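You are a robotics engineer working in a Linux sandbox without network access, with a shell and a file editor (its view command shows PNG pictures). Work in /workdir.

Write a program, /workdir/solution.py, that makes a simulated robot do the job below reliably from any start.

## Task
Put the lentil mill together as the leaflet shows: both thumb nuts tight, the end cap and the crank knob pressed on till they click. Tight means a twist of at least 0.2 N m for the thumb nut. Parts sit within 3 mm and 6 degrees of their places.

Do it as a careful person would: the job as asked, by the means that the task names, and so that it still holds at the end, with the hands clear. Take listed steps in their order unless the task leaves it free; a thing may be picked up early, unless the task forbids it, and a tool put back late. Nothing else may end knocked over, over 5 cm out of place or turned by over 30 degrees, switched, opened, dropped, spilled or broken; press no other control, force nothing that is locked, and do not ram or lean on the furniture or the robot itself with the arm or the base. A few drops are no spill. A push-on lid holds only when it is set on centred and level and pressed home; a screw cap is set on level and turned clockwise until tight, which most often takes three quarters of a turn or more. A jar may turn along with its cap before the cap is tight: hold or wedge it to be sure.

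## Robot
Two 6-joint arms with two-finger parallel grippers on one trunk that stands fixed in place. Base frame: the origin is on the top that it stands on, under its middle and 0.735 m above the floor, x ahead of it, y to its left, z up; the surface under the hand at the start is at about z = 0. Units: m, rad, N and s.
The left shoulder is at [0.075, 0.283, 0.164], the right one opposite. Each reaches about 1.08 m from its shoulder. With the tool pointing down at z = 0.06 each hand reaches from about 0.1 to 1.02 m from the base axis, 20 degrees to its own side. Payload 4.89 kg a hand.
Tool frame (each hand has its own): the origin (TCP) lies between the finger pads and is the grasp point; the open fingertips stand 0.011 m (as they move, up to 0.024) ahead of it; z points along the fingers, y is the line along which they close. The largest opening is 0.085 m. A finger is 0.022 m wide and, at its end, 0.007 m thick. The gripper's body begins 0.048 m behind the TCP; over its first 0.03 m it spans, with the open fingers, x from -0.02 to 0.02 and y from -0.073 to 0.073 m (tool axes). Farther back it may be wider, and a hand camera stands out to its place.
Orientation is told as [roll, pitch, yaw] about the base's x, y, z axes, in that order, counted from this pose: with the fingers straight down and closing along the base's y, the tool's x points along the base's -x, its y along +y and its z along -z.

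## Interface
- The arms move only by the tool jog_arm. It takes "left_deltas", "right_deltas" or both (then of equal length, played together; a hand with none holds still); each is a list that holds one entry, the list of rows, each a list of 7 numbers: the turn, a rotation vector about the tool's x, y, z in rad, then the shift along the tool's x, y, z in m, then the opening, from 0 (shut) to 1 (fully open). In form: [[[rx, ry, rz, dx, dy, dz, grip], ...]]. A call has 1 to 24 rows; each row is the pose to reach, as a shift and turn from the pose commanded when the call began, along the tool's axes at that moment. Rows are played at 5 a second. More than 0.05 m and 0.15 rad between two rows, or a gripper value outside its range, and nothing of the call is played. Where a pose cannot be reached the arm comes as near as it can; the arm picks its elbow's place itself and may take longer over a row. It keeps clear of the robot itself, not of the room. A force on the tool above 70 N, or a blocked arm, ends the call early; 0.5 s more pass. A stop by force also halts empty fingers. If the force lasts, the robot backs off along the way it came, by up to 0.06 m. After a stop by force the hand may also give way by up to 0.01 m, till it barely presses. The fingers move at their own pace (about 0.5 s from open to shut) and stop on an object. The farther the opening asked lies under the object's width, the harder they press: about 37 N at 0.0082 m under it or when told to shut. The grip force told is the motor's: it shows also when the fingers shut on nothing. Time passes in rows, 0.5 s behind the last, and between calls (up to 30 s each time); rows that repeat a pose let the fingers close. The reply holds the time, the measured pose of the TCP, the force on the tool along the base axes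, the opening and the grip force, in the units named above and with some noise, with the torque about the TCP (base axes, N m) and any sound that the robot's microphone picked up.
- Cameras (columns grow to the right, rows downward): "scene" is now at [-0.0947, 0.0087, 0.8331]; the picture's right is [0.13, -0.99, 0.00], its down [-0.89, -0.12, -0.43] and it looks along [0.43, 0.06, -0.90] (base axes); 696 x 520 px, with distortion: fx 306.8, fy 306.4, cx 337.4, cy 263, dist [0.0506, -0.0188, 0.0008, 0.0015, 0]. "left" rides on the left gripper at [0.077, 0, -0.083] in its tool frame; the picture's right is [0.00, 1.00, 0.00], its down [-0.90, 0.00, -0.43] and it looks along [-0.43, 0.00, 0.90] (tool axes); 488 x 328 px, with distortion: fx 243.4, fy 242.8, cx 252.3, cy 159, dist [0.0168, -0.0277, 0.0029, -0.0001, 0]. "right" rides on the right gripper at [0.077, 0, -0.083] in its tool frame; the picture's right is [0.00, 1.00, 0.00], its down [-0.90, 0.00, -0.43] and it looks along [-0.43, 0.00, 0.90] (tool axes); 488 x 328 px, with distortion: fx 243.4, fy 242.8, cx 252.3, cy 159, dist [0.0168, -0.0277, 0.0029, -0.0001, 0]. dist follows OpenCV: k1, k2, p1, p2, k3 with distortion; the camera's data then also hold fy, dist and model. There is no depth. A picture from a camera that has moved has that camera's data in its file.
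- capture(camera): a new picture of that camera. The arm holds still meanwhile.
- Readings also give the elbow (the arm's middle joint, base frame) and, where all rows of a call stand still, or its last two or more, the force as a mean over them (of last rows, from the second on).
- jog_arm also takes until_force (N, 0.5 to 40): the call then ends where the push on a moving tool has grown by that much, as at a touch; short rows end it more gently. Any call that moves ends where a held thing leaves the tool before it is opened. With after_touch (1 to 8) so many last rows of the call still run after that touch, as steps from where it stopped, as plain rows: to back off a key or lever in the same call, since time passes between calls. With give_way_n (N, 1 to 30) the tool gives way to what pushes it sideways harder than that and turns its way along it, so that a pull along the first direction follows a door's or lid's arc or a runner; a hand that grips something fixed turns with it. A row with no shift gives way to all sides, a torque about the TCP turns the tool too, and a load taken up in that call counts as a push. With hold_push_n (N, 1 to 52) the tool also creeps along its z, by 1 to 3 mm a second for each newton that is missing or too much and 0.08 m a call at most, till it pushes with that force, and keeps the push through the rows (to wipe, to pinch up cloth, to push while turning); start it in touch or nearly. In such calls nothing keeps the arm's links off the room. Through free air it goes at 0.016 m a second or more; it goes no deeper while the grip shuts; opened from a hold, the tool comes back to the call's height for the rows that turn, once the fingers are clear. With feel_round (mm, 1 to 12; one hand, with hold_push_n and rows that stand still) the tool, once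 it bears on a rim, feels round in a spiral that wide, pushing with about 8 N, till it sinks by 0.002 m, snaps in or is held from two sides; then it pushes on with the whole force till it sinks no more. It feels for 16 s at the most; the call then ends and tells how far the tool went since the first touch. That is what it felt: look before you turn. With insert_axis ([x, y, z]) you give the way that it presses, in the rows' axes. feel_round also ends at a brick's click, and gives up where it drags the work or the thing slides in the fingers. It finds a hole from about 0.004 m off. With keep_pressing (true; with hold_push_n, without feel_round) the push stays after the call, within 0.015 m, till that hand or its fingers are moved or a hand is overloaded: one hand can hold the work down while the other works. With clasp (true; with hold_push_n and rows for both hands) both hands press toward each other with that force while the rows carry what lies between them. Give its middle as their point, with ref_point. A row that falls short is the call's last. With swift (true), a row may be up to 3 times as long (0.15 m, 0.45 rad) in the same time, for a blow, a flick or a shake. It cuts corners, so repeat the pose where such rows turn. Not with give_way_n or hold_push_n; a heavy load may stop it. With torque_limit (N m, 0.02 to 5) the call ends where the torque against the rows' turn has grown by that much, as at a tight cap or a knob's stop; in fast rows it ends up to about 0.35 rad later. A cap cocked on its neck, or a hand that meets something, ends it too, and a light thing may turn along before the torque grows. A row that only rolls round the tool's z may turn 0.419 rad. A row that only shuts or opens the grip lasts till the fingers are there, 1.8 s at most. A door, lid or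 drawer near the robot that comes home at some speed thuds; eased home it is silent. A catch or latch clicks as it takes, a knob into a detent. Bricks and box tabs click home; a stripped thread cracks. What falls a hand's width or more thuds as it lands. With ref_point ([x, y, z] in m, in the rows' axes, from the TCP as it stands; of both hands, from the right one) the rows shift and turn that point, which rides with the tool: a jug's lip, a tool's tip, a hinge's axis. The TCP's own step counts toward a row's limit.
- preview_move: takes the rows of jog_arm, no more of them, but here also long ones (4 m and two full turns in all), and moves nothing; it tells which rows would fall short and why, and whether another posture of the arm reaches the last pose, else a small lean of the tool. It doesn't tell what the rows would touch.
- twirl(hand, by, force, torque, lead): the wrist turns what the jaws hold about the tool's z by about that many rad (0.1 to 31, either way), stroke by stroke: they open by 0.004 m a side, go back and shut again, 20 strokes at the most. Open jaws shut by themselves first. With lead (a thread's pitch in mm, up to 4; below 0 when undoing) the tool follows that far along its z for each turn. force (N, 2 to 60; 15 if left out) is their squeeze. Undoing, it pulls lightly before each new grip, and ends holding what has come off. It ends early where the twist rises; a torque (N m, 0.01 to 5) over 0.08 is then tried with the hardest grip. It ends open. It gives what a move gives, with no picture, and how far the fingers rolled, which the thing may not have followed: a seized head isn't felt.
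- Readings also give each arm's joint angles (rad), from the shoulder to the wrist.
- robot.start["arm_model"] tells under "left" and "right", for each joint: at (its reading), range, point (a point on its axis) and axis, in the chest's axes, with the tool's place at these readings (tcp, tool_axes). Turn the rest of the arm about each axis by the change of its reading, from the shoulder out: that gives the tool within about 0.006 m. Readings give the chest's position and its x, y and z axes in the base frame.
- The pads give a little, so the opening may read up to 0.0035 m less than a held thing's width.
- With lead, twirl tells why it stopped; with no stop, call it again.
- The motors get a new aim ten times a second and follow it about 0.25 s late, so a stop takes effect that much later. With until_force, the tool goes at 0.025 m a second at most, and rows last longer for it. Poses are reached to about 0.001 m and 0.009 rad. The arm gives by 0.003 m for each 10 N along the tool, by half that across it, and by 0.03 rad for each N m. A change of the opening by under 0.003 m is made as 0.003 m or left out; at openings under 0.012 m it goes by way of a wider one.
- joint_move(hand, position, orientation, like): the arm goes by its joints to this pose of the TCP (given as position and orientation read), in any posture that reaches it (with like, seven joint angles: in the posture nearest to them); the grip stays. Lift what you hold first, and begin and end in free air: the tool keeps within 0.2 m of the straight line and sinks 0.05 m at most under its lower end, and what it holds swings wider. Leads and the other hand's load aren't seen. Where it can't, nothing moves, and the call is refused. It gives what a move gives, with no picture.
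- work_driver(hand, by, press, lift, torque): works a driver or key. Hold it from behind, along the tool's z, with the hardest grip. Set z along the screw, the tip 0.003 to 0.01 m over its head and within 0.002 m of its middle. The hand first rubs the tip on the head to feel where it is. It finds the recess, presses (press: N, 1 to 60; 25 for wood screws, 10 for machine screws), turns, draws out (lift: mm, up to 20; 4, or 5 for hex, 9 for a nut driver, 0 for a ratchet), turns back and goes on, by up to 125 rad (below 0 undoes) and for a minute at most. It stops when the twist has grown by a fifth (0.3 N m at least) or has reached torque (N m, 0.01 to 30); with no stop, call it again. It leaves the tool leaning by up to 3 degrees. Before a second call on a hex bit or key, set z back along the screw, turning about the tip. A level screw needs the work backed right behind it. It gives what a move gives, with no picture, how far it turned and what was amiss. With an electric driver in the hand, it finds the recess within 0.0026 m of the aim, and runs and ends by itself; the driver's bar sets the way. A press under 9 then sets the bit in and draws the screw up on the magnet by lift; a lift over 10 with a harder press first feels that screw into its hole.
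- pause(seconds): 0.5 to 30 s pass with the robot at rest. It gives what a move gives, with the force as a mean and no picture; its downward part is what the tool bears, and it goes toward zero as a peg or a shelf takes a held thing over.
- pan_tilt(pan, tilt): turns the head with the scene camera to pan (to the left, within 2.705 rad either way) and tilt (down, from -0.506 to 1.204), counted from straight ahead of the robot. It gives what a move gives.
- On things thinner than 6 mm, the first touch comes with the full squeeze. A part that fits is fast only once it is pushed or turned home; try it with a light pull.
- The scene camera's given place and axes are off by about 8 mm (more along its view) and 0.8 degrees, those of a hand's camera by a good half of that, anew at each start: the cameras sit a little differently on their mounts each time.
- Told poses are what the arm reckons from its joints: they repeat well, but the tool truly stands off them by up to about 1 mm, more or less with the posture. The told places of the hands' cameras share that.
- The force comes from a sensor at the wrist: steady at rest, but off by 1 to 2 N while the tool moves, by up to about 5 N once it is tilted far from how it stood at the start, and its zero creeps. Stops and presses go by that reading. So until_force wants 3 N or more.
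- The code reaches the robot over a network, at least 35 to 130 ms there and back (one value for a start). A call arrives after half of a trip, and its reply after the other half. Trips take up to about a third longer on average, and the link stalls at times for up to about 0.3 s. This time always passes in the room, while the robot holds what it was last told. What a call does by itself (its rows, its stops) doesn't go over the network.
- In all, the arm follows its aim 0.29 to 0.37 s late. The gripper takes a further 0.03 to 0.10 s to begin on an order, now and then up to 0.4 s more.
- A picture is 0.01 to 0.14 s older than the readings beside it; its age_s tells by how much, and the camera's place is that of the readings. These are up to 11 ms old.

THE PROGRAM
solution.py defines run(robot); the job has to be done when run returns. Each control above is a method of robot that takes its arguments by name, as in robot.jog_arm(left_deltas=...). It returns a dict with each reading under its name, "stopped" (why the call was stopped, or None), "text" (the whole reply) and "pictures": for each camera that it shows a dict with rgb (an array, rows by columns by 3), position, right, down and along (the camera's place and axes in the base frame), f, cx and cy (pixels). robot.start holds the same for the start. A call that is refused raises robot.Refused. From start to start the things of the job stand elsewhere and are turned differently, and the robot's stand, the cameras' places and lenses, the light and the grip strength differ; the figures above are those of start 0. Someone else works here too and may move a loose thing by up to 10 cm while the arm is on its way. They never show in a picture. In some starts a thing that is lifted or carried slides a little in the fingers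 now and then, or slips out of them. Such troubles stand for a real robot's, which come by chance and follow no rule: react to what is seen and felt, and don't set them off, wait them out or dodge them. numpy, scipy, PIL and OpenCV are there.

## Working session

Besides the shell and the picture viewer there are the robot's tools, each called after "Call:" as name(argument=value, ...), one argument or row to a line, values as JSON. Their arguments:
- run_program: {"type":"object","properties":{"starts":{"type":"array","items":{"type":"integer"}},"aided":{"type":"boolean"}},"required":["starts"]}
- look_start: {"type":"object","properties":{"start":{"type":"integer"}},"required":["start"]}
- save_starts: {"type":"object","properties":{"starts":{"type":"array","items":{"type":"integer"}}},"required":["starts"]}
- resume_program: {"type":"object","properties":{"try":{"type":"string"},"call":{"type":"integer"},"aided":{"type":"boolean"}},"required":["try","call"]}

Start 0 reads:
clock: 0.0
left_position: [0.5551, 0.3389, 0.3438]
left_orientation: [0.0, 0.0, 0.0]
left_force: [0.0, 0.0, 0.0]
left_torque: [0.0, 0.0, 0.0]
left_gripper_width: 0.0851
left_gripper_force: 0.0
left_joint angles: [-0.108, -0.021, 0.0, 1.599, 1.578, 1.571, -0.108]
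left_elbow: [0.0519, 0.4119, 0.5889]
right_position: [0.5575, -0.0605, 0.3322]
right_orientation: [0.0, 0.0, 0.0]
right_force: [0.0, 0.0, 0.0]
right_torque: [0.0, 0.0, 0.0]
right_gripper_width: 0.0851
right_gripper_force: 0.0
right_joint angles: [0.405, 0.255, 0.0, 1.319, 1.574, 1.571, 0.405]
right_elbow: [0.1549, -0.3709, 0.5752]
chest position: [-0.0003, -0.0001, 0.1638]
chest axes: [[1.0, 0.0, 0.0], [0.0, 1.0, 0.0], [0.0, 0.0, 1.0]]
head pan, tilt: [0.133, 1.126]
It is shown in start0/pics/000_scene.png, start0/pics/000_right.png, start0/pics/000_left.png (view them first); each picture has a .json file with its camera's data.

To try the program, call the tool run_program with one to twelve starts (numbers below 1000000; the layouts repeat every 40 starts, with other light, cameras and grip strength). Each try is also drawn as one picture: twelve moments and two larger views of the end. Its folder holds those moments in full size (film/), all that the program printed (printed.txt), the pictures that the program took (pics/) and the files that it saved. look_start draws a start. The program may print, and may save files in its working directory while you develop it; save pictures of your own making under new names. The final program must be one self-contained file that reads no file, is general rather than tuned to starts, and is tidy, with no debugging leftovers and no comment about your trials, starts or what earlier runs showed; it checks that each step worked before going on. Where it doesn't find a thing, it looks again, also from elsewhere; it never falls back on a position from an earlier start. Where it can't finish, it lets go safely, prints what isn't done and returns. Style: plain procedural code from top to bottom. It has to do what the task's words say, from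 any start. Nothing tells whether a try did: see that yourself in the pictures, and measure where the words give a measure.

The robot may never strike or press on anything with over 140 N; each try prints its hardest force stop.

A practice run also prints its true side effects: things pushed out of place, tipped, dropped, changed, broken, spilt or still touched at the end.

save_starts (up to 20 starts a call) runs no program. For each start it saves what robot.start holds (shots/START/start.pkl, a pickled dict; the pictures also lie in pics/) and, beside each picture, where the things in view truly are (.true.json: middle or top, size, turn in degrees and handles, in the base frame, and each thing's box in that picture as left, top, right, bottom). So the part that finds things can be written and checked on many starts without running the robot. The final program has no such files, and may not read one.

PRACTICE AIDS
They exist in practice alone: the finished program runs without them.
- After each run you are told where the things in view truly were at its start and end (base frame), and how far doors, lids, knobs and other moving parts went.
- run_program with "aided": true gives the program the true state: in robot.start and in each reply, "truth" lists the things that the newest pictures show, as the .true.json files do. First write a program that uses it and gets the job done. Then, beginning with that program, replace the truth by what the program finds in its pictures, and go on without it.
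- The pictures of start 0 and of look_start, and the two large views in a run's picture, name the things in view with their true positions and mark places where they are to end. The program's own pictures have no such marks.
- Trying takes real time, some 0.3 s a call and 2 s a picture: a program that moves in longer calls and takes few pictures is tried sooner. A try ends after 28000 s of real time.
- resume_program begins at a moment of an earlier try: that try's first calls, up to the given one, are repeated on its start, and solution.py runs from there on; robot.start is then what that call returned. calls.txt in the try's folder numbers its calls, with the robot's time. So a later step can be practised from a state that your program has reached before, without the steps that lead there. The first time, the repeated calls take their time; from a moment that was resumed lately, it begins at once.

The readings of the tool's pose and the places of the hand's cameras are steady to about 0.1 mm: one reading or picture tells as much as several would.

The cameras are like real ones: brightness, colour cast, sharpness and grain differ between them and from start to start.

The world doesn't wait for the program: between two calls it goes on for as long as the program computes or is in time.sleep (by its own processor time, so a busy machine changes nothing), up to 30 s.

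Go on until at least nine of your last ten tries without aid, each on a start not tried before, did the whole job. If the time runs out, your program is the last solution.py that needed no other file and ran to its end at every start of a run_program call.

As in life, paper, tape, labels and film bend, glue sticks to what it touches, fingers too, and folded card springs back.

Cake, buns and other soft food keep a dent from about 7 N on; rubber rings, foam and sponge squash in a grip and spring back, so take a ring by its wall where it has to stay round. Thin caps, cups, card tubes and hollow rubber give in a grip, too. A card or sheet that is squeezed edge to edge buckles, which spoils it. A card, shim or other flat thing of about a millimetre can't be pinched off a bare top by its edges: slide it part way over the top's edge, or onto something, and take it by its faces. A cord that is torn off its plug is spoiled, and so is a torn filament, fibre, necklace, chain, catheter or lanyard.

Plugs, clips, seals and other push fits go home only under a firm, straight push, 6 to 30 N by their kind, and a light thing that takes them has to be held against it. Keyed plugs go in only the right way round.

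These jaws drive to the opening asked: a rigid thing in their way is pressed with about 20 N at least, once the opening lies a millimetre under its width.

```bash
cd /workdir; ls -laR . | head -50; cat start0/pics/*.json; nproc; free -g; python3 -c "import cv2, scipy, numpy; print(cv2.__version__, scipy.__version__, numpy.__version__)"
```

```text
.:
total 16
drwxr-xr-x  4 agent agent 4096 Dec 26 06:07 .
drwxr-xr-x 22 root  root  4096 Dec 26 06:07 ..
drwxr-xr-x  2 agent agent 4096 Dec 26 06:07 pics
drwxr-xr-x  3 agent agent 4096 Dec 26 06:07 start0

./pics:
total 8
drwxr-xr-x 2 agent agent 4096 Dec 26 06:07 .
drwxr-xr-x 4 agent agent 4096 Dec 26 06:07 ..

./start0:
total 12
drwxr-xr-x 3 agent agent 4096 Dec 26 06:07 .
drwxr-xr-x 4 agent agent 4096 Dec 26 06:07 ..
drwxr-xr-x 2 agent agent 4096 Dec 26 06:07 pics

./start0/pics:
total 972
drwxr-xr-x 2 agent agent   4096 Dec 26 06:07 .
drwxr-xr-x 3 agent agent   4096 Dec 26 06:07 ..
-rw-r--r-- 1 agent agent    276 Jan  1  1970 000_left.json
-rw-r--r-- 1 agent agent 197865 Jan  1  1970 000_left.png
-rw-r--r-- 1 agent agent    276 Jan  1  1970 000_right.json
-rw-r--r-- 1 agent agent 244007 Jan  1  1970 000_right.png
-rw-r--r-- 1 agent agent    276 Jan  1  1970 000_scene.json
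-rw-r--r-- 1 agent agent 528017 Jan  1  1970 000_scene.png
{"position": [0.4782, 0.3389, 0.4276], "right": [0.0005, 1.0, -0.0003], "down": [0.9028, -0.0002, 0.4301], "along": [0.4301, -0.0005, -0.9028], "f": 243.4, "cx": 252.3, "cy": 159.0, "fy": 242.8, "dist": [0.0168, -0.0277, 0.0029, -0.0001, 0], "model": "radial", "age_s": 0.104}{"position": [0.4809, -0.0606, 0.4158], "right": [0.0008, 1.0, 0.0001], "down": [0.9024, -0.0008, 0.4308], "along": [0.4308, -0.0003, -0.9024], "f": 243.4, "cx": 252.3, "cy": 159.0, "fy": 242.8, "dist": [0.0168, -0.0277, 0.0029, -0.0001, 0], "model": "radial", "age_s": 0.111}{"position": [-0.0947, 0.0087, 0.8331], "right": [0.132, -0.9913, 0.0], "down": [-0.8945, -0.1191, -0.4309], "along": [0.4271, 0.0569, -0.9024], "f": 306.8, "cx": 337.4, "cy": 263.0, "fy": 306.4, "dist": [0.0506, -0.0188, 0.0008, 0.0015, 0], "model": "radial", "age_s": 0.111}2
               total        used        free      shared  buff/cache   available
Mem:               3           0           3           0           0           3
Swap:              0           0           0
4.12.0 1.16.1 2.3.5
```

View /workdir/start0/pics/000_scene.png

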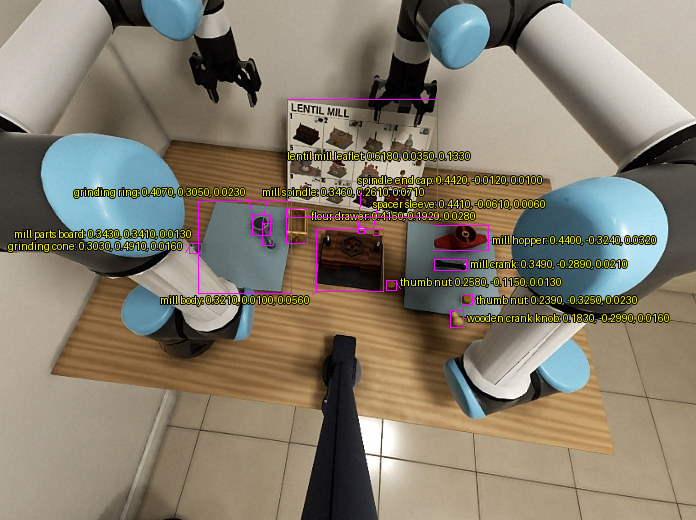

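View /workdir/start0/pics/000_right.png

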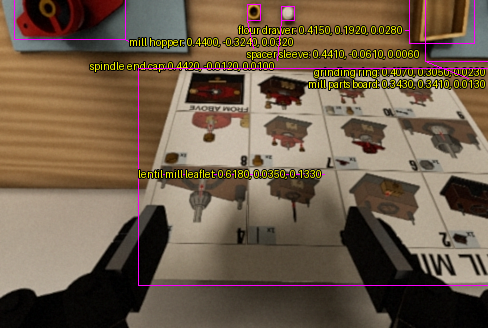

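View /workdir/start0/pics/000_left.png

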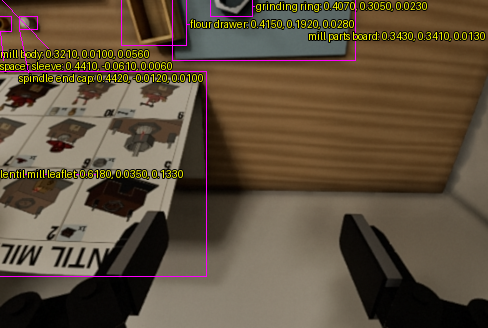

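Call:
save_starts(
  starts=[0,1,2,3,4,5,6,7,8,9,10,11,12,13,14,15,16,17,18,19],
)

```text
shots/0: start.pkl, pics/000_scene.true.json, pics/000_right.true.json, pics/000_left.true.json
shots/1: start.pkl, pics/000_scene.true.json, pics/000_right.true.json, pics/000_left.true.json
shots/2: start.pkl, pics/000_scene.true.json, pics/000_right.true.json, pics/000_left.true.json
shots/3: start.pkl, pics/000_scene.true.json, pics/000_right.true.json, pics/000_left.true.json
shots/4: start.pkl, pics/000_scene.true.json, pics/000_right.true.json, pics/000_left.true.json
shots/5: start.pkl, pics/000_scene.true.json, pics/000_right.true.json, pics/000_left.true.json
shots/6: start.pkl, pics/000_scene.true.json, pics/000_right.true.json, pics/000_left.true.json
shots/7: start.pkl, pics/000_scene.true.json, pics/000_right.true.json, pics/000_left.true.json
shots/8: start.pkl, pics/000_scene.true.json, pics/000_right.true.json, pics/000_left.true.json
shots/9: start.pkl, pics/000_scene.true.json, pics/000_right.true.json, pics/000_left.true.json
shots/10: start.pkl, pics/000_scene.true.json, pics/000_right.true.json, pics/000_left.true.json
shots/11: start.pkl, pics/000_scene.true.json, pics/000_right.true.json, pics/000_left.true.json
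shots/12: start.pkl, pics/000_scene.true.json, pics/000_right.true.json, pics/000_left.true.json
shots/13: start.pkl, pics/000_scene.true.json, pics/000_right.true.json, pics/000_left.true.json
shots/14: start.pkl, pics/000_scene.true.json, pics/000_right.true.json, pics/000_left.true.json
shots/15: start.pkl, pics/000_scene.true.json, pics/000_right.true.json, pics/000_left.true.json
shots/16: start.pkl, pics/000_scene.true.json, pics/000_right.true.json, pics/000_left.true.json
shots/17: start.pkl, pics/000_scene.true.json, pics/000_right.true.json, pics/000_left.true.json
shots/18: start.pkl, pics/000_scene.true.json, pics/000_right.true.json, pics/000_left.true.json
shots/19: start.pkl, pics/000_scene.true.json, pics/000_right.true.json, pics/000_left.true.json
```

Call:
look_start(
  start=1,
)

```text
clock: 0.0
left_position: [0.5223, 0.2036, 0.3138]
left_orientation: [-0.002, 0.0, 0.0]
left_force: [0.0, 0.0, 0.0]
left_torque: [0.0, 0.0, 0.0]
left_gripper_width: 0.0852
left_gripper_force: 0.1
left_joint angles: [0.171, 0.003, 0.0, 1.653, 1.656, 1.569, 0.171]
left_elbow: [0.0599, 0.413, 0.5891]
right_position: [0.6104, -0.2716, 0.3295]
right_orientation: [0.0, 0.0, 0.0]
right_force: [0.0, 0.0, 0.0]
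right_torque: [0.0, 0.0, 0.0]
right_gripper_width: 0.0852
right_gripper_force: 0.1
right_joint angles: [0.026, 0.147, 0.0, 1.456, 1.602, 1.571, 0.026]
right_elbow: [0.1221, -0.4108, 0.5841]
chest position: [0.0, -0.0001, 0.1639]
chest axes: [[1.0, 0.0, 0.0], [0.0, 1.0, 0.0], [0.0, 0.0, 1.0]]
head pan, tilt: [-0.023, 1.084]
pictures: runs/002_start1/pics/000_scene.png, runs/002_start1/pics/000_right.png, runs/002_start1/pics/000_left.png
```

```bash
cd /workdir; cat shots/0/pics/000_scene.true.json; echo; ls shots/0/pics; python3 -c "
import pickle
s=pickle.load(open('shots/0/start.pkl','rb'))
for k,v in s.items():
    if k=='pictures':
        for c,p in v.items(): print(c,{a:(b if a!='rgb' else b.shape) for a,b in p.items()})
    else: print(k,':',v)
"
```

```text
{"time_s": 0.0, "things": [{"name": "mill body", "centre": [0.321, 0.01, 0.056], "size": [0.19, 0.16, 0.112], "yaw": -90.0, "tilt": 0, "foot_top_z": [0.0, 0.112], "box": [316, 229, 383, 291]}, {"name": "flour drawer", "centre": [0.415, 0.192, 0.028], "size": [0.06, 0.114, 0.042], "yaw": -80.0, "tilt": 12, "foot_top_z": [0.0, 0.056], "box": [286, 208, 307, 243]}, {"name": "mill spindle", "centre": [0.346, 0.261, 0.071], "size": [0.016, 0.016, 0.122], "yaw": -88.0, "tilt": 0, "foot_top_z": [0.01, 0.132], "box": [262, 223, 273, 245]}, {"name": "grinding cone", "centre": [0.303, 0.491, 0.016], "size": [0.033, 0.034, 0.023], "yaw": 52.0, "tilt": 19, "foot_top_z": [-0.002, 0.035], "box": [189, 243, 201, 253]}, {"name": "grinding ring", "centre": [0.407, 0.305, 0.023], "size": [0.05, 0.058, 0.026], "yaw": -16.0, "tilt": 0, "foot_top_z": [0.01, 0.036], "box": [252, 215, 270, 235]}, {"name": "mill hopper", "centre": [0.44, -0.324, 0.032], "size": [0.166, 0.068, 0.044], "yaw": -76.0, "tilt": 0, "foot_top_z": [0.01, 0.054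], "box": [433, 225, 488, 250]}, {"name": "spacer sleeve", "centre": [0.441, -0.061, 0.006], "size": [0.018, 0.017, 0.012], "yaw": -148.0, "tilt": 0, "foot_top_z": [0.0, 0.012], "box": [373, 229, 379, 235]}, {"name": "mill crank", "centre": [0.349, -0.289, 0.021], "size": [0.094, 0.02, 0.022], "yaw": -91.0, "tilt": 0, "foot_top_z": [0.01, 0.032], "box": [434, 259, 466, 270]}, {"name": "thumb nut", "centre": [0.239, -0.325, 0.023], "size": [0.025, 0.025, 0.026], "yaw": -171.0, "tilt": 0, "foot_top_z": [0.01, 0.037], "box": [461, 294, 472, 304]}, {"name": "thumb nut", "centre": [0.258, -0.115, 0.013], "size": [0.025, 0.025, 0.026], "yaw": -99.0, "tilt": 0, "foot_top_z": [0.0, 0.027], "box": [386, 280, 396, 290]}, {"name": "spindle end cap", "centre": [0.442, -0.012, 0.01], "size": [0.016, 0.016, 0.019], "yaw": 171.0, "tilt": 0, "foot_top_z": [0.0, 0.019], "box": [358, 227, 364, 233]}, {"name": "wooden crank knob", "centre": [0.183, -0.299, 0.016], "size": [0.027, 0.027, 0.04], "yaw": 139.0, "tilt": 102, "foot_top_z": [-0.007, 0.039], "box": [450, 310, 463, 327]}, {"name": "lentil mill leaflet", "centre": [0.618, 0.035, 0.133], "size": [0.42, 0.193, 0.265], "yaw": -91.0, "tilt": 0, "foot_top_z": [0.0, 0.265], "box": [287, 99, 437, 217]}, {"name": "mill parts board", "centre": [0.343, 0.341, 0.013], "size": [0.27, 0.3, 0.025], "yaw": -88.0, "tilt": 0, "foot_top_z": [0.0, 0.025], "box": [198, 201, 291, 293]}]}
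000_left.json
000_left.png
000_left.true.json
000_right.json
000_right.png
000_right.true.json
000_scene.json
000_scene.png
000_scene.true.json
stopped : None
text : clock: 0.0
left_position: [0.5551, 0.3389, 0.3438]
left_orientation: [0.0, 0.0, 0.0]
left_force: [0.0, 0.0, 0.0]
left_torque: [0.0, 0.0, 0.0]
left_gripper_width: 0.0851
left_gripper_force: 0.0
left_joint angles: [-0.108, -0.021, 0.0, 1.599, 1.578, 1.571, -0.108]
left_elbow: [0.0519, 0.4119, 0.5889]
right_position: [0.5575, -0.0605, 0.3322]
right_orientation: [0.0, 0.0, 0.0]
right_force: [0.0, 0.0, 0.0]
right_torque: [0.0, 0.0, 0.0]
right_gripper_width: 0.0851
right_gripper_force: 0.0
right_joint angles: [0.405, 0.255, 0.0, 1.319, 1.574, 1.571, 0.405]
right_elbow: [0.1549, -0.3709, 0.5752]
chest position: [-0.0003, -0.0001, 0.1638]
chest axes: [[1.0, 0.0, 0.0], [0.0, 1.0, 0.0], [0.0, 0.0, 1.0]]
head pan, tilt: [0.133, 1.126]
clock : 0.0
left_position : [0.5551, 0.3389, 0.3438]
left_orientation : [0.0, 0.0, 0.0]
left_force : [0.0, 0.0, 0.0]
left_torque : [0.0, 0.0, 0.0]
left_gripper_width : 0.0851
left_gripper_force : 0.0
left_joint angles : [-0.108, -0.021, 0.0, 1.599, 1.578, 1.571, -0.108]
left_elbow : [0.0519, 0.4119, 0.5889]
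right_position : [0.5575, -0.0605, 0.3322]
right_orientation : [0.0, 0.0, 0.0]
right_force : [0.0, 0.0, 0.0]
right_torque : [0.0, 0.0, 0.0]
right_gripper_width : 0.0851
right_gripper_force : 0.0
right_joint angles : [0.405, 0.255, 0.0, 1.319, 1.574, 1.571, 0.405]
right_elbow : [0.1549, -0.3709, 0.5752]
chest position : [-0.0003, -0.0001, 0.1638]
chest axes : [[1.0, 0.0, 0.0], [0.0, 1.0, 0.0], [0.0, 0.0, 1.0]]
head pan, tilt : [0.133, 1.126]
scene {'position': array([-0.0947,  0.0087,  0.8331]), 'right': array([ 0.132 , -0.9913,  0.    ]), 'down': array([-0.8945, -0.1191, -0.4309]), 'along': array([ 0.4271,  0.0569, -0.9024]), 'f': 306.8, 'cx': 337.4, 'cy': 263.0, 'fy': 306.4, 'dist': array([ 0.0506, -0.0188,  0.0008,  0.0015,  0.    ]), 'model': 'radial', 'age_s': 0.111, 'rgb': (520, 696, 3)}
right {'position': array([ 0.4809, -0.0606,  0.4158]), 'right': array([8.e-04, 1.e+00, 1.e-04]), 'down': array([ 9.024e-01, -8.000e-04,  4.308e-01]), 'along': array([ 4.308e-01, -3.000e-04, -9.024e-01]), 'f': 243.4, 'cx': 252.3, 'cy': 159.0, 'fy': 242.8, 'dist': array([ 0.0168, -0.0277,  0.0029, -0.0001,  0.    ]), 'model': 'radial', 'age_s': 0.111, 'rgb': (328, 488, 3)}
left {'position': array([0.4782, 0.3389, 0.4276]), 'right': array([ 5.e-04,  1.e+00, -3.e-04]), 'down': array([ 9.028e-01, -2.000e-04,  4.301e-01]), 'along': array([ 4.301e-01, -5.000e-04, -9.028e-01]), 'f': 243.4, 'cx': 252.3, 'cy': 159.0, 'fy': 242.8, 'dist': array([ 0.0168, -0.0277,  0.0029, -0.0001,  0.    ]), 'model': 'radial', 'age_s': 0.104, 'rgb': (328, 488, 3)}
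arm_model : {'left': {'at': [-0.10838, -0.02007, 0.0, 1.59872, 1.5783, 1.57097, -0.10804], 'range': [[-2.96706, 2.96706], [-1.65806, 1.95477], [0.0, 0.0], [0.03491, 2.86234], [-1.15192, 4.76475], [-2.96706, 2.96706], [-3.05433, 3.05433]], 'point': [[0.06, 0.42, 0.0], [0.0749, 0.2828, 0.0], [0.0749, 0.2828, 0.0], [0.0523, 0.4121, 0.4249], [0.4419, 0.4545, 0.4219], [0.4557, 0.3282, 0.4219], [0.5551, 0.3391, 0.3219]], 'axis': [[0.0, 0.0, -1.0], [-0.1081, 0.9941, 0.0], [0.0, 0.0, 0.0], [-0.1081, 0.9941, 0.0], [0.1081, -0.9941, 0.0], [0.9941, 0.1081, -0.0002], [0.0002, -0.0001, 1.0]], 'slides': [False, False, False, False, False, False, False], 'tcp': [0.555, 0.3391, 0.1799], 'tool_axes': [[-1.0, -0.0002, 0.0002], [-0.0002, 1.0, 0.0001], [-0.0002, 0.0001, -1.0]]}, 'right': {'at': [0.40544, 0.25429, 0.0, 1.31929, 1.57411, 1.57062, 0.40544], 'range': [[-2.96706, 2.96706], [-1.65806, 1.95477], [0.0, 0.0], [0.03491, 2.86234], [-1.15192, 4.76475], [-2.96706, 2.96706], [-3.05433, 3.05433]], 'point': [[0.06, -0.42, 0.0], [0.0056, -0.2932, 0.0], [0.0056, -0.2932, 0.0], [0.1555, -0.3714, 0.4114], [0.5157, -0.2167, 0.4103], [0.4656, -0.1, 0.4103], [0.5575, -0.0606, 0.3103]], 'axis': [[0.0, 0.0, 1.0], [-0.3945, 0.9189, 0.0], [0.0, 0.0, 0.0], [-0.3945, 0.9189, 0.0], [0.3945, -0.9189, 0.0], [-0.9189, -0.3945, -0.0004], [0.0003, 0.0003, -1.0]], 'slides': [False, False, False, False, False, False, False], 'tcp': [0.5576, -0.0605, 0.1683], 'tool_axes': [[-1.0, -0.0001, -0.0003], [-0.0001, 1.0, 0.0003], [0.0003, 0.0003, -1.0]]}}
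```

View /workdir/runs/002_start1/pics/000_scene.png

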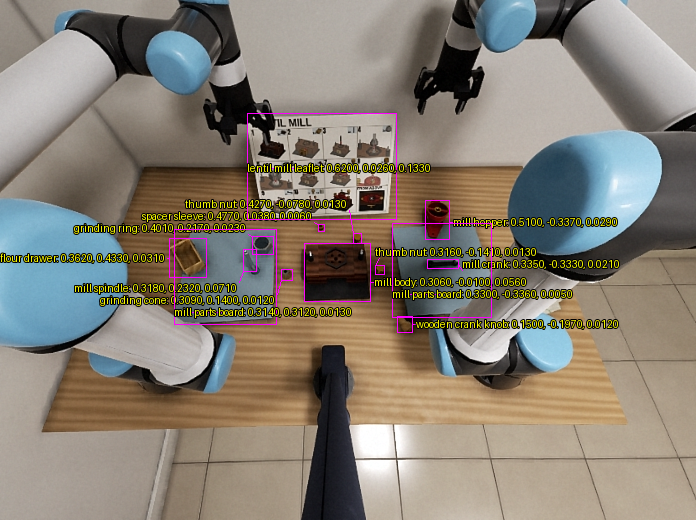

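Call:
save_starts(
  starts=[20,21,22,23,24,25,26,27,28,29,30,31,32,33,34,35,36,37,38,39],
)

```text
shots/20: start.pkl, pics/000_scene.true.json, pics/000_right.true.json, pics/000_left.true.json
shots/21: start.pkl, pics/000_scene.true.json, pics/000_right.true.json, pics/000_left.true.json
shots/22: start.pkl, pics/000_scene.true.json, pics/000_right.true.json, pics/000_left.true.json
shots/23: start.pkl, pics/000_scene.true.json, pics/000_right.true.json, pics/000_left.true.json
shots/24: start.pkl, pics/000_scene.true.json, pics/000_right.true.json, pics/000_left.true.json
shots/25: start.pkl, pics/000_scene.true.json, pics/000_right.true.json, pics/000_left.true.json
shots/26: start.pkl, pics/000_scene.true.json, pics/000_right.true.json, pics/000_left.true.json
shots/27: start.pkl, pics/000_scene.true.json, pics/000_right.true.json, pics/000_left.true.json
shots/28: start.pkl, pics/000_scene.true.json, pics/000_right.true.json, pics/000_left.true.json
shots/29: start.pkl, pics/000_scene.true.json, pics/000_right.true.json, pics/000_left.true.json
shots/30: start.pkl, pics/000_scene.true.json, pics/000_right.true.json, pics/000_left.true.json
shots/31: start.pkl, pics/000_scene.true.json, pics/000_right.true.json, pics/000_left.true.json
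shots/32: start.pkl, pics/000_scene.true.json, pics/000_right.true.json, pics/000_left.true.json
shots/33: start.pkl, pics/000_scene.true.json, pics/000_right.true.json, pics/000_left.true.json
shots/34: start.pkl, pics/000_scene.true.json, pics/000_right.true.json, pics/000_left.true.json
shots/35: start.pkl, pics/000_scene.true.json, pics/000_right.true.json, pics/000_left.true.json
shots/36: start.pkl, pics/000_scene.true.json, pics/000_right.true.json, pics/000_left.true.json
shots/37: start.pkl, pics/000_scene.true.json, pics/000_right.true.json, pics/000_left.true.json
shots/38: start.pkl, pics/000_scene.true.json, pics/000_right.true.json, pics/000_left.true.json
shots/39: start.pkl, pics/000_scene.true.json, pics/000_right.true.json, pics/000_left.true.json
```

```bash
cd /workdir; mkdir -p tools; cat > tools/tab.py <<'E'
import json,glob,collections
D=collections.defaultdict(list)
for s in range(40):
    seen={}
    for c in ['scene','left','right']:
        try: t=json.load(open(f'shots/{s}/pics/000_{c}.true.json'))
        except: continue
        for th in t['things']:
            seen[(th['name'],tuple(th['centre']))]=th
    for k,th in seen.items(): D[k[0]].append((s,th))
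import sys
for n,l in D.items():
    if len(sys.argv)>1 and not any(a in n for a in sys.argv[1:]): continue
    print(n,len(l))
    for s,th in l: print('  ',s,*th['centre'],'|',*th['size'],'|',int(th['yaw']),th['tilt'],th['foot_top_z'][0], {k:v for k,v in th.items() if k not in('name','centre','size','yaw','tilt','foot_top_z','box')} or '')
E
python3 tools/tab.py body drawer cone
```

```text
mill body 40
   0 0.321 0.01 0.056 | 0.19 0.16 0.112 | -90 0 0.0 
   1 0.306 -0.01 0.056 | 0.19 0.16 0.112 | -88 0 0.0 
   2 0.267 0.118 0.056 | 0.19 0.16 0.112 | -101 0 0.0 
   3 0.29 -0.003 0.056 | 0.19 0.16 0.112 | -69 0 0.0 
   4 0.316 0.001 0.056 | 0.19 0.16 0.112 | -97 0 0.0 
   5 0.324 0.102 0.056 | 0.19 0.16 0.112 | -104 0 0.0 
   6 0.286 -0.01 0.056 | 0.19 0.16 0.112 | -92 0 0.0 
   7 0.31 -0.01 0.056 | 0.19 0.16 0.112 | -90 0 0.0 
   8 0.318 -0.17 0.056 | 0.19 0.16 0.112 | -88 0 0.0 
   9 0.317 -0.142 0.056 | 0.19 0.16 0.112 | -84 0 0.0 
   10 0.282 -0.091 0.056 | 0.19 0.16 0.112 | -81 0 0.0 
   11 0.283 -0.022 0.056 | 0.19 0.16 0.112 | -90 0 0.0 
   12 0.296 0.162 0.056 | 0.19 0.16 0.112 | -86 0 0.0 
   13 0.316 0.094 0.056 | 0.19 0.16 0.112 | -95 0 0.0 
   14 0.33 0.189 0.056 | 0.19 0.16 0.112 | -99 0 0.0 
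   15 0.31 -0.01 0.056 | 0.19 0.16 0.112 | -90 0 0.0 
   16 0.301 0.16 0.056 | 0.19 0.16 0.112 | -70 0 0.0 
   17 0.289 -0.056 0.056 | 0.19 0.16 0.112 | -87 0 0.0 
   18 0.266 -0.019 0.056 | 0.19 0.16 0.112 | -76 0 0.0 
   19 0.323 -0.031 0.056 | 0.19 0.16 0.112 | -82 0 0.0 
   20 0.323 0.014 0.056 | 0.19 0.16 0.112 | -86 0 0.0 
   21 0.327 0.215 0.056 | 0.19 0.16 0.112 | -93 0 0.0 
   22 0.31 -0.11 0.056 | 0.19 0.16 0.112 | -90 0 0.0 
   23 0.333 0.188 0.056 | 0.19 0.16 0.112 | -92 0 0.0 
   24 0.277 0.062 0.056 | 0.19 0.16 0.112 | -97 0 0.0 
   25 0.307 0.172 0.056 | 0.19 0.16 0.112 | -104 0 0.0 
   26 0.283 -0.103 0.056 | 0.19 0.16 0.112 | -66 0 0.0 
   27 0.32 0.218 0.056 | 0.19 0.16 0.112 | -90 0 0.0 
   28 0.269 -0.083 0.056 | 0.19 0.16 0.112 | -128 0 0.0 
   29 0.317 -0.027 0.056 | 0.19 0.16 0.112 | -92 0 0.0 
   30 0.325 0.052 0.056 | 0.19 0.16 0.112 | -93 0 0.0 
   31 0.317 -0.028 0.056 | 0.19 0.16 0.112 | -85 0 0.0 
   32 0.321 -0.065 0.056 | 0.19 0.16 0.112 | -81 0 0.0 
   33 0.318 -0.083 0.056 | 0.19 0.16 0.112 | -79 0 0.0 
   34 0.319 -0.108 0.056 | 0.19 0.16 0.112 | -81 0 0.0 
   35 0.301 0.126 0.056 | 0.19 0.16 0.112 | -90 0 0.0 
   36 0.331 0.029 0.056 | 0.19 0.16 0.112 | -87 0 0.0 
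   37 0.298 -0.001 0.056 | 0.19 0.16 0.112 | -94 0 0.0 
   38 0.31 0.09 0.056 | 0.19 0.16 0.112 | -90 0 0.0 
   39 0.288 -0.18 0.056 | 0.19 0.16 0.112 | -55 0 0.0 
flour drawer 39
   0 0.415 0.192 0.028 | 0.06 0.114 0.042 | -80 12 0.0 
   1 0.362 0.433 0.031 | 0.06 0.114 0.042 | 125 0 0.01 
   2 0.503 0.434 0.029 | 0.06 0.114 0.042 | -100 8 0.0 
   3 0.432 0.359 0.031 | 0.06 0.114 0.042 | 79 0 0.01 
   4 0.251 0.372 0.031 | 0.06 0.114 0.042 | 161 0 0.01 
   5 0.144 0.283 0.029 | 0.06 0.114 0.042 | 83 8 0.0 
   6 0.36 0.379 0.031 | 0.06 0.114 0.042 | -71 0 0.01 
   7 0.4 0.171 0.031 | 0.06 0.114 0.042 | -9 0 0.01 
   8 0.39 0.208 0.031 | 0.06 0.114 0.042 | 174 0 0.01 
   9 0.215 0.222 0.031 | 0.06 0.114 0.042 | -92 0 0.01 
   10 0.318 0.336 0.031 | 0.06 0.114 0.042 | 121 0 0.01 
   11 0.441 0.363 0.031 | 0.06 0.114 0.042 | -103 0 0.01 
   12 0.268 0.571 0.031 | 0.06 0.114 0.042 | -152 0 0.01 
   13 0.235 0.527 0.031 | 0.06 0.114 0.042 | 121 0 0.01 
   14 0.444 0.55 0.031 | 0.06 0.114 0.042 | -24 0 0.01 
   15 0.413 0.474 0.029 | 0.06 0.114 0.042 | 16 7 0.0 
   16 0.396 0.655 0.031 | 0.06 0.114 0.042 | 97 0 0.01 
   17 0.285 0.383 0.028 | 0.06 0.114 0.042 | 135 8 -0.002 
   18 0.436 0.124 0.021 | 0.06 0.114 0.042 | -177 0 0.0 
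   19 0.25 0.299 0.031 | 0.06 0.114 0.042 | -50 0 0.01 
   20 0.345 0.394 0.031 | 0.06 0.114 0.042 | 89 0 0.01 
   22 0.331 0.383 0.028 | 0.06 0.114 0.042 | 10 7 0.0 
   23 0.234 0.59 0.031 | 0.06 0.114 0.042 | -174 0 0.01 
   24 0.377 0.538 0.031 | 0.06 0.114 0.042 | 177 0 0.01 
   25 0.246 0.578 0.031 | 0.06 0.114 0.042 | -102 0 0.01 
   26 0.431 0.29 0.031 | 0.06 0.114 0.042 | 23 0 0.01 
   27 0.472 0.534 0.031 | 0.06 0.114 0.042 | 149 0 0.01 
   28 0.269 0.353 0.03 | 0.06 0.114 0.042 | -113 12 -0.002 
   29 0.223 0.372 0.031 | 0.06 0.114 0.042 | 68 0 0.01 
   30 0.386 0.348 0.031 | 0.06 0.114 0.042 | 93 0 0.01 
   31 0.25 0.36 0.031 | 0.06 0.114 0.042 | 133 0 0.01 
   32 0.336 0.328 0.031 | 0.06 0.114 0.042 | -60 0 0.01 
   33 0.253 0.351 0.031 | 0.06 0.114 0.042 | 140 0 0.01 
   34 0.284 0.11 0.031 | 0.06 0.114 0.042 | 3 0 0.01 
   35 0.32 0.549 0.031 | 0.06 0.114 0.042 | 144 0 0.01 
   36 0.137 0.187 0.027 | 0.06 0.114 0.042 | -177 12 -0.001 
   37 0.427 0.399 0.031 | 0.06 0.114 0.042 | -148 0 0.01 
   38 0.327 0.603 0.026 | 0.06 0.114 0.042 | 78 12 -0.001 
   39 0.267 0.211 0.031 | 0.06 0.114 0.042 | -69 0 0.01 
grinding cone 36
   0 0.303 0.491 0.016 | 0.033 0.034 0.023 | 52 19 -0.002 
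   1 0.309 0.14 0.012 | 0.033 0.034 0.023 | 162 0 0.0 
   2 0.466 0.219 0.012 | 0.033 0.034 0.023 | 50 0 0.0 
   3 0.182 0.198 0.022 | 0.033 0.034 0.023 | 59 0 0.01 
   4 0.239 0.221 0.022 | 0.033 0.034 0.023 | -178 0 0.01 
   6 0.356 0.17 0.022 | 0.033 0.034 0.023 | -11 0 0.01 
   7 0.255 0.166 0.022 | 0.033 0.034 0.023 | 80 0 0.01 
   8 0.254 0.277 0.022 | 0.033 0.034 0.023 | -9 0 0.01 
   9 0.161 0.056 0.012 | 0.033 0.034 0.023 | 6 0 0.0 
   10 0.437 0.206 0.022 | 0.033 0.034 0.023 | 54 0 0.01 
   11 0.24 0.379 0.022 | 0.033 0.034 0.023 | -74 0 0.01 
   12 0.476 0.308 0.012 | 0.033 0.034 0.023 | 161 0 0.0 
   13 0.165 0.306 0.016 | 0.033 0.034 0.023 | 54 19 -0.002 
   15 0.484 0.306 0.022 | 0.033 0.034 0.023 | -71 0 0.01 
   16 0.457 0.171 0.012 | 0.033 0.034 0.023 | 26 0 0.0 
   17 0.432 0.043 0.012 | 0.033 0.034 0.023 | 177 0 0.0 
   18 0.292 0.364 0.022 | 0.033 0.034 0.023 | 162 0 0.01 
   19 0.439 0.382 0.022 | 0.033 0.034 0.023 | -13 0 0.01 
   20 0.21 0.287 0.022 | 0.033 0.034 0.023 | -14 0 0.01 
   22 0.173 0.033 0.012 | 0.033 0.034 0.023 | -52 0 0.0 
   23 0.332 0.338 0.017 | 0.033 0.034 0.023 | 155 20 -0.002 
   24 0.337 0.223 0.012 | 0.033 0.034 0.023 | 93 0 0.0 
   25 0.31 0.319 0.012 | 0.033 0.034 0.023 | 173 0 0.0 
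   26 0.447 0.04 0.012 | 0.033 0.034 0.023 | -99 0 0.0 
   28 0.452 0.254 0.022 | 0.033 0.034 0.023 | -22 0 0.01 
   29 0.162 0.208 0.018 | 0.033 0.034 0.023 | 3 26 0.0 
   30 0.181 0.125 0.012 | 0.033 0.034 0.023 | -70 0 0.0 
   31 0.4 0.17 0.022 | 0.033 0.034 0.023 | 47 0 0.01 
   32 0.445 0.211 0.022 | 0.033 0.034 0.023 | -160 0 0.01 
   33 0.447 0.17 0.022 | 0.033 0.034 0.023 | -123 0 0.01 
   34 0.176 0.121 0.017 | 0.033 0.034 0.023 | -97 20 -0.001 
   35 0.454 0.223 0.012 | 0.033 0.034 0.023 | -163 0 0.0 
   36 0.476 0.026 0.012 | 0.033 0.034 0.023 | 9 0 0.0 
   37 0.455 0.093 0.012 | 0.033 0.034 0.023 | -21 0 0.0 
   38 0.447 0.355 0.022 | 0.033 0.034 0.023 | -135 0 0.01 
   39 0.385 0.229 0.022 | 0.033 0.034 0.023 | 126 0 0.01 
```

```bash
cd /workdir; cat > tools/tab2.py <<'E'
import json,glob,collections,sys
D=collections.defaultdict(list)
for s in range(40):
    seen={}
    for c in ['scene','left','right']:
        t=json.load(open(f'shots/{s}/pics/000_{c}.true.json'))
        for th in t['things']:
            seen[(th['name'],tuple(th['centre']))]=th
    for k,th in seen.items(): D[k[0]].append((s,th))
for n,l in D.items():
    if any(a in n for a in ['body','drawer','cone']): continue
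    print(n,len(l), set(tuple(th['size']) for s,th in l))
    print('; '.join('%d:%d,%d,%d y%d'%(s,*[round(1000*c) for c in th['centre']],th['yaw'])+(' T%d'%th['tilt'] if th['tilt'] else '') for s,th in l))
E
python3 tools/tab2.py
```

```text
mill spindle 39 {(0.016, 0.016, 0.122)}
0:346,261,71 y-88; 1:318,232,71 y-87; 2:338,335,71 y-91; 3:314,211,71 y-93; 4:316,201,71 y-89; 5:309,317,71 y-89; 6:334,216,71 y-84; 7:340,220,71 y-90; 8:329,89,71 y-94; 9:317,127,71 y-80; 10:320,119,71 y-77; 11:332,222,71 y-88; 12:322,456,71 y-84; 13:307,355,71 y-100; 14:301,456,71 y-101; 15:344,243,71 y-91; 17:331,145,71 y-85; 18:337,236,71 y-92; 19:345,186,71 y-87; 20:340,220,71 y-90; 21:336,439,71 y-89; 22:310,145,71 y-88; 23:334,410,71 y-84; 24:317,351,71 y-98; 25:322,433,71 y-97; 26:327,131,71 y-91; 27:337,458,71 y-92; 28:343,135,71 y-84; 29:326,189,71 y-83; 30:340,261,71 y-90; 31:285,231,71 y-104; 32:314,150,71 y-97; 33:339,190,71 y-86; 34:343,113,71 y-85; 35:312,357,71 y-81; 36:306,244,71 y-87; 37:328,236,71 y-91; 38:334,359,71 y-91; 39:341,88,71 y-83
grinding ring 39 {(0.05, 0.058, 0.026)}
0:407,305,23 y-16; 1:401,217,23 y2; 2:351,530,23 y101; 3:193,351,23 y15; 4:153,223,20 y92 T16; 6:205,234,23 y105; 7:176,257,20 y-76 T15; 8:384,0,13 y-70; 9:245,115,23 y107; 10:184,135,23 y-104; 11:445,180,23 y113; 12:313,368,13 y20; 13:457,487,23 y-39; 14:392,374,21 y-21 T19; 15:211,132,13 y-98; 16:179,565,23 y-23; 17:486,252,19 y67 T17; 18:385,301,23 y9; 19:176,197,19 y91 T14; 20:235,382,23 y-93; 21:428,380,22 y-7 T21; 22:429,129,23 y160; 23:469,502,23 y-17; 24:239,377,23 y-31; 25:497,477,19 y79 T13; 26:211,230,23 y111; 27:455,383,19 y-161 T15; 28:213,162,23 y33; 29:343,418,20 y89 T18; 30:269,456,23 y-73; 31:329,472,18 y178 T10; 32:408,99,23 y151; 33:245,196,23 y-172; 34:177,-5,13 y170; 35:212,314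,23 y-45; 36:416,400,23 y102; 37:237,269,23 y169; 38:446,228,13 y107; 39:228,82,23 y168
mill hopper 40 {(0.166, 0.068, 0.044)}
0:440,-324,32 y-76; 1:510,-337,29 y-14 T5; 2:255,-338,28 y-29 T11; 3:458,-410,32 y82; 4:382,-300,32 y-78; 5:529,-238,29 y161 T5; 6:416,-243,32 y84; 7:408,-415,32 y-114; 8:455,-504,32 y73; 9:466,-402,31 y-180 T6; 10:391,-520,32 y95; 11:399,-309,32 y-116; 12:444,136,22 y-87; 13:313,-128,32 y-175; 14:379,-49,32 y85; 15:212,-192,29 y-21 T13; 16:423,-192,32 y89; 17:479,-403,31 y108 T17; 18:483,-328,32 y153; 19:312,-479,32 y4; 20:442,-332,32 y-103; 21:471,-150,30 y-169 T6; 22:457,-218,28 y95 T4; 23:413,-1,32 y179; 24:429,-275,32 y-115; 25:196,-202,32 y-16; 26:452,-247,29 y-85 T5; 27:478,-179,29 y105 T12; 28:468,-425,32 y-161; 29:434,-338,32 y-41; 30:176,-150,29 y11 T14; 31:424,-318,32 y-108; 32:462,-390,32 y-73; 33:401,-407,32 y91; 34:393,-360,32 y-109; 35:278,-386,28 y-3 T13; 36:369,-460,32 y-164; 37:444,-411,32 y98; 38:405,-237,32 y-97; 39:438,-513,32 y-94
spacer sleeve 34 {(0.018, 0.017, 0.012)}
0:441,-61,6 y-148; 1:477,38,6 y-62; 2:582,-248,6 y-49; 3:222,-213,10 y-68 T39; 5:195,-340,16 y87; 8:293,-683,6 y-89; 9:462,-152,6 y159; 10:441,-18,6 y-29; 12:381,-212,16 y83; 13:404,-339,16 y100; 14:138,-64,9 y86 T90; 15:368,-160,6 y-87; 16:331,-300,6 y98; 17:353,-216,6 y166; 18:233,-266,16 y124; 20:275,-281,16 y179; 21:376,82,6 y180; 22:196,-166,6 y58; 23:288,-102,16 y83; 24:374,-124,16 y-65; 25:446,130,6 y-72; 26:408,-371,16 y110; 27:195,-174,16 y146; 28:477,-296,16 y33; 29:413,-521,6 y40; 30:244,-303,16 y-176; 31:147,-88,6 y85; 32:359,-458,16 y-36; 33:421,57,6 y-54; 34:465,-107,6 y-169; 35:190,-256,16 y116; 36:210,-231,16 y-160; 37:262,132,6 y123; 38:537,-271,6 y111
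mill crank 40 {(0.094, 0.02, 0.022)}
0:349,-289,21 y-91; 1:335,-333,21 y-87; 2:311,-186,21 y-103; 3:316,-354,21 y-89; 4:305,-344,21 y-78; 5:340,-248,21 y-97; 6:327,-291,21 y-83; 7:327,-348,21 y-102; 8:345,-467,21 y-90; 9:314,-449,21 y-86; 10:328,-425,21 y-88; 11:306,-339,21 y-97; 12:338,-123,21 y-90; 13:318,-253,21 y-84; 14:308,-131,21 y-92; 15:318,-351,21 y-96; 16:326,-112,21 y-88; 17:326,-391,21 y-85; 18:345,-317,21 y-90; 19:348,-379,21 y-89; 20:336,-288,21 y-97; 21:311,-118,21 y-104; 22:345,-417,21 y-90; 23:343,-130,21 y-92; 24:328,-250,21 y-92; 25:330,-157,21 y-93; 26:343,-431,21 y-86; 27:314,-156,21 y-90; 28:327,-399,21 y-95; 29:319,-300,21 y-91; 30:315,-293,21 y-89; 31:345,-318,21 y-91; 32:320,-388,21 y-76; 33:337,-379,21 y-87; 34:306,-447,21 y-96; 35:325,-227,21 y-90; 36:329,-335,21 y-89; 37:321,-346,21 y-97; 38:317,-254,21 y-97; 39:332,-477,21 y-96
thumb nut 68 {(0.025, 0.025, 0.026)}
0:239,-325,23 y-171; 0:258,-115,13 y-99; 1:427,-78,13 y25; 1:316,-141,13 y131; 2:427,33,13 y-7; 2:516,-176,13 y66 T180; 3:214,-265,23 y143; 4:394,-419,23 y159; 4:254,-145,13 y-81; 5:181,-111,13 y20; 5:184,-48,13 y166; 6:474,14,13 y154; 8:387,-310,13 y-179; 9:384,-499,23 y-148; 9:351,-343,23 y99; 10:306,-258,13 y-110; 12:523,-83,13 y18; 12:173,-217,13 y55; 13:232,-64,13 y0; 13:220,-331,23 y179; 14:175,94,13 y35; 14:210,22,13 y73; 15:195,-34,13 y133; 16:191,-224,23 y121; 16:185,-50,23 y106; 17:209,-190,13 y119; 18:281,-483,13 y54; 18:330,-215,23 y-99; 19:465,-116,13 y-111; 19:319,-193,13 y133; 20:218,-151,23 y3; 20:443,-96,13 y100; 21:186,224,13 y-96; 21:176,-38,23 y-170; 22:449,-374,23 y22; 22:200,-209,13 y99; 23:289,-167,23 y176; 23:254,-244,23 y111; 24:122,-236,13 y-81 T180; 24:452,108,13 y121; 25:256,24,13 y31 T180; 25:317,-305,13 y102; 26:292,-291,13 y-152; 26:232,-412,23 y-30; 27:234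,53,13 y68; 27:149,-228,13 y167; 28:403,-260,13 y37; 29:447,-206,23 y-140; 29:462,-66,13 y125; 30:204,16,13 y-88; 30:305,-402,23 y-149; 31:232,-189,23 y94; 31:183,-234,13 y-3; 32:313,-271,23 y-6; 33:173,-249,13 y170; 33:516,-313,13 y-158; 34:173,-327,23 y21; 34:283,-537,23 y-25; 35:377,-51,13 y-76; 35:154,-192,13 y-122; 36:275,-338,23 y-60; 36:267,-158,13 y128; 37:363,-156,13 y167; 37:486,-65,13 y89; 38:302,-361,23 y118; 38:194,104,13 y-78; 39:365,-354,23 y71; 39:170,-362,13 y58
spindle end cap 34 {(0.016, 0.016, 0.019)}
0:442,-12,10 y171; 2:317,-266,20 y79; 4:410,-130,10 y53; 5:228,-211,20 y135; 6:523,-315,10 y-77; 7:183,-212,8 y-133 T87; 8:332,-638,8 y174 T87; 10:385,-245,10 y63; 11:527,-264,10 y40; 12:286,4,20 y39; 13:447,-142,20 y47; 14:312,47,10 y10; 15:442,-114,10 y65; 16:444,55,10 y-150; 18:208,-175,8 y-176 T90; 19:446,-459,20 y84; 20:282,-490,10 y149; 21:257,-230,20 y101; 22:222,-289,20 y170; 23:300,43,10 y-40; 24:325,-121,20 y-109; 25:312,-248,20 y154; 26:233,-586,10 y-100; 27:313,-12,8 y0 T87; 29:263,-364,20 y75; 31:187,-79,10 y-60; 32:244,-569,8 y-162 T90; 33:190,-305,20 y94; 34:168,-533,20 y45; 35:226,-143,20 y-129; 36:188,-163,10 y-78; 37:161,-272,10 y-54; 38:389,-33,10 y-69; 39:368,-569,20 y115
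wooden crank knob 36 {(0.027, 0.027, 0.04)}
0:183,-299,16 y139 T102; 1:150,-197,12 y126 T78; 2:182,-132,23 y-117 T79; 4:203,-440,24 y11 T90; 5:198,-284,24 y76 T90; 6:187,-230,24 y109 T90; 7:344,-139,13 y-124 T79; 8:302,-309,13 y-176 T89; 9:305,-587,24 y-39 T90; 10:204,-486,24 y-57 T90; 11:209,-273,23 y-112 T79; 12:394,-112,24 y42 T90; 13:180,-179,24 y65 T90; 14:190,-236,24 y142 T90; 15:133,-262,13 y-81 T79; 16:100,-187,12 y103 T78; 18:317,-508,14 y81 T90; 19:213,-304,24 y-167 T90; 20:321,-152,24 y17 T90; 21:158,-199,24 y137 T90; 23:177,53,13 y-152 T89; 24:471,-100,12 y-17 T80; 25:215,-81,24 y-147 T90; 26:346,-544,24 y-107 T90; 27:352,-269,23 y30 T79; 28:190,-613,14 y112 T90; 29:192,-250,24 y-46 T90; 30:375,-214,23 y-55 T79; 31:228,-413,24 y115 T90; 33:210,-396,24 y156 T90; 34:281,-250,13 y-61 T79; 35:350,-22,12 y-134 T78; 36:523,-298,13 y147 T89; 37:413,-154,13 y31 T89; 38:166,-297,24 y151 T90; 39:249,-524,23 y77 T79
lentil mill leaflet 40 {(0.42, 0.193, 0.265)}
0:618,35,133 y-91; 1:620,26,133 y-87; 2:611,64,133 y-88; 3:614,-30,133 y-89; 4:615,-19,133 y-95; 5:630,107,133 y-92; 6:630,3,133 y-90; 7:626,-19,133 y-90; 8:617,-135,133 y-92; 9:596,-82,133 y-90; 10:616,-85,133 y-95; 11:623,-4,133 y-90; 12:617,163,133 y-90; 13:611,87,133 y-92; 14:609,172,133 y-87; 15:624,-33,133 y-91; 16:607,219,133 y-92; 17:627,-86,133 y-90; 18:613,-26,133 y-91; 19:625,-33,133 y-91; 20:617,6,133 y-89; 21:632,212,133 y-90; 22:615,-86,133 y-90; 23:618,166,133 y-90; 24:631,65,133 y-90; 25:626,200,133 y-90; 26:625,-134,133 y-89; 27:627,203,133 y-91; 28:625,-91,133 y-89; 29:620,3,133 y-90; 30:625,32,133 y-92; 31:632,16,133 y-89; 32:611,-50,133 y-91; 33:629,-58,133 y-88; 34:611,-87,133 y-90; 35:590,119,133 y-89; 36:617,-33,133 y-90; 37:631,8,133 y-89; 38:609,68,133 y-93; 39:624,-165,133 y-92
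mill parts board 57 {(0.27, 0.3, 0.01), (0.27, 0.3, 0.025)}
0:343,341,13 y-88; 1:314,312,13 y-87; 1:330,-336,5 y-87; 2:306,-187,5 y-103; 2:339,415,13 y-91; 4:301,-348,5 y-78; 4:314,281,13 y-89; 5:308,397,13 y-89; 5:335,-251,5 y-97; 7:321,-350,5 y-102; 8:334,169,13 y-94; 9:310,-452,5 y-86; 9:303,206,13 y-80; 10:323,-428,5 y-88; 10:302,197,13 y-77; 11:300,-341,5 y-97; 12:333,-126,5 y-90; 13:313,-257,5 y-84; 14:303,-133,5 y-92; 14:315,534,13 y-101; 15:345,323,13 y-91; 15:313,-353,5 y-96; 16:321,-115,5 y-88; 17:321,-394,5 y-85; 17:324,225,13 y-85; 18:340,-320,5 y-90; 18:340,316,13 y-92; 19:343,-382,5 y-89; 19:341,266,13 y-87; 20:340,300,13 y-90; 20:331,-291,5 y-97; 21:335,519,13 y-89; 21:306,-120,5 y-104; 22:340,-420,5 y-90; 23:338,-133,5 y-92; 23:325,489,13 y-84; 24:328,430,13 y-98; 24:323,-253,5 y-92; 25:325,-160,5 y-93; 25:331,513,13 y-97; 26:328,211,13 y-91; 27:309,-159,5 y-90; 27:339,538,13 y-92; 28:335,215,13 y-84; 29:314,-302,5 y-91; 31:340,-321,5 y-91; 32:323,229,13 y-97; 32:316,-392,5 y-76; 33:334,270,13 y-86; 33:332,-383,5 y-87; 35:320,-230,5 y-90; 35:300,436,13 y-81; 36:324,-338,5 y-89; 37:330,316,13 y-91; 37:315,-348,5 y-97; 38:312,-256,5 y-97; 39:331,168,13 y-83Traceback (most recent call last):
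  File "/workdir/tools/tab2.py", line 12, in <module>
    print(n,len(l), set(tuple(th['size']) for s,th in l))
                    ~~~^^^^^^^^^^^^^^^^^^^^^^^^^^^^^^^^^
  File "/workdir/tools/tab2.py", line 12, in <genexpr>
    print(n,len(l), set(tuple(th['size']) for s,th in l))
                              ~~^^^^^^^^
KeyError: 'size'
```

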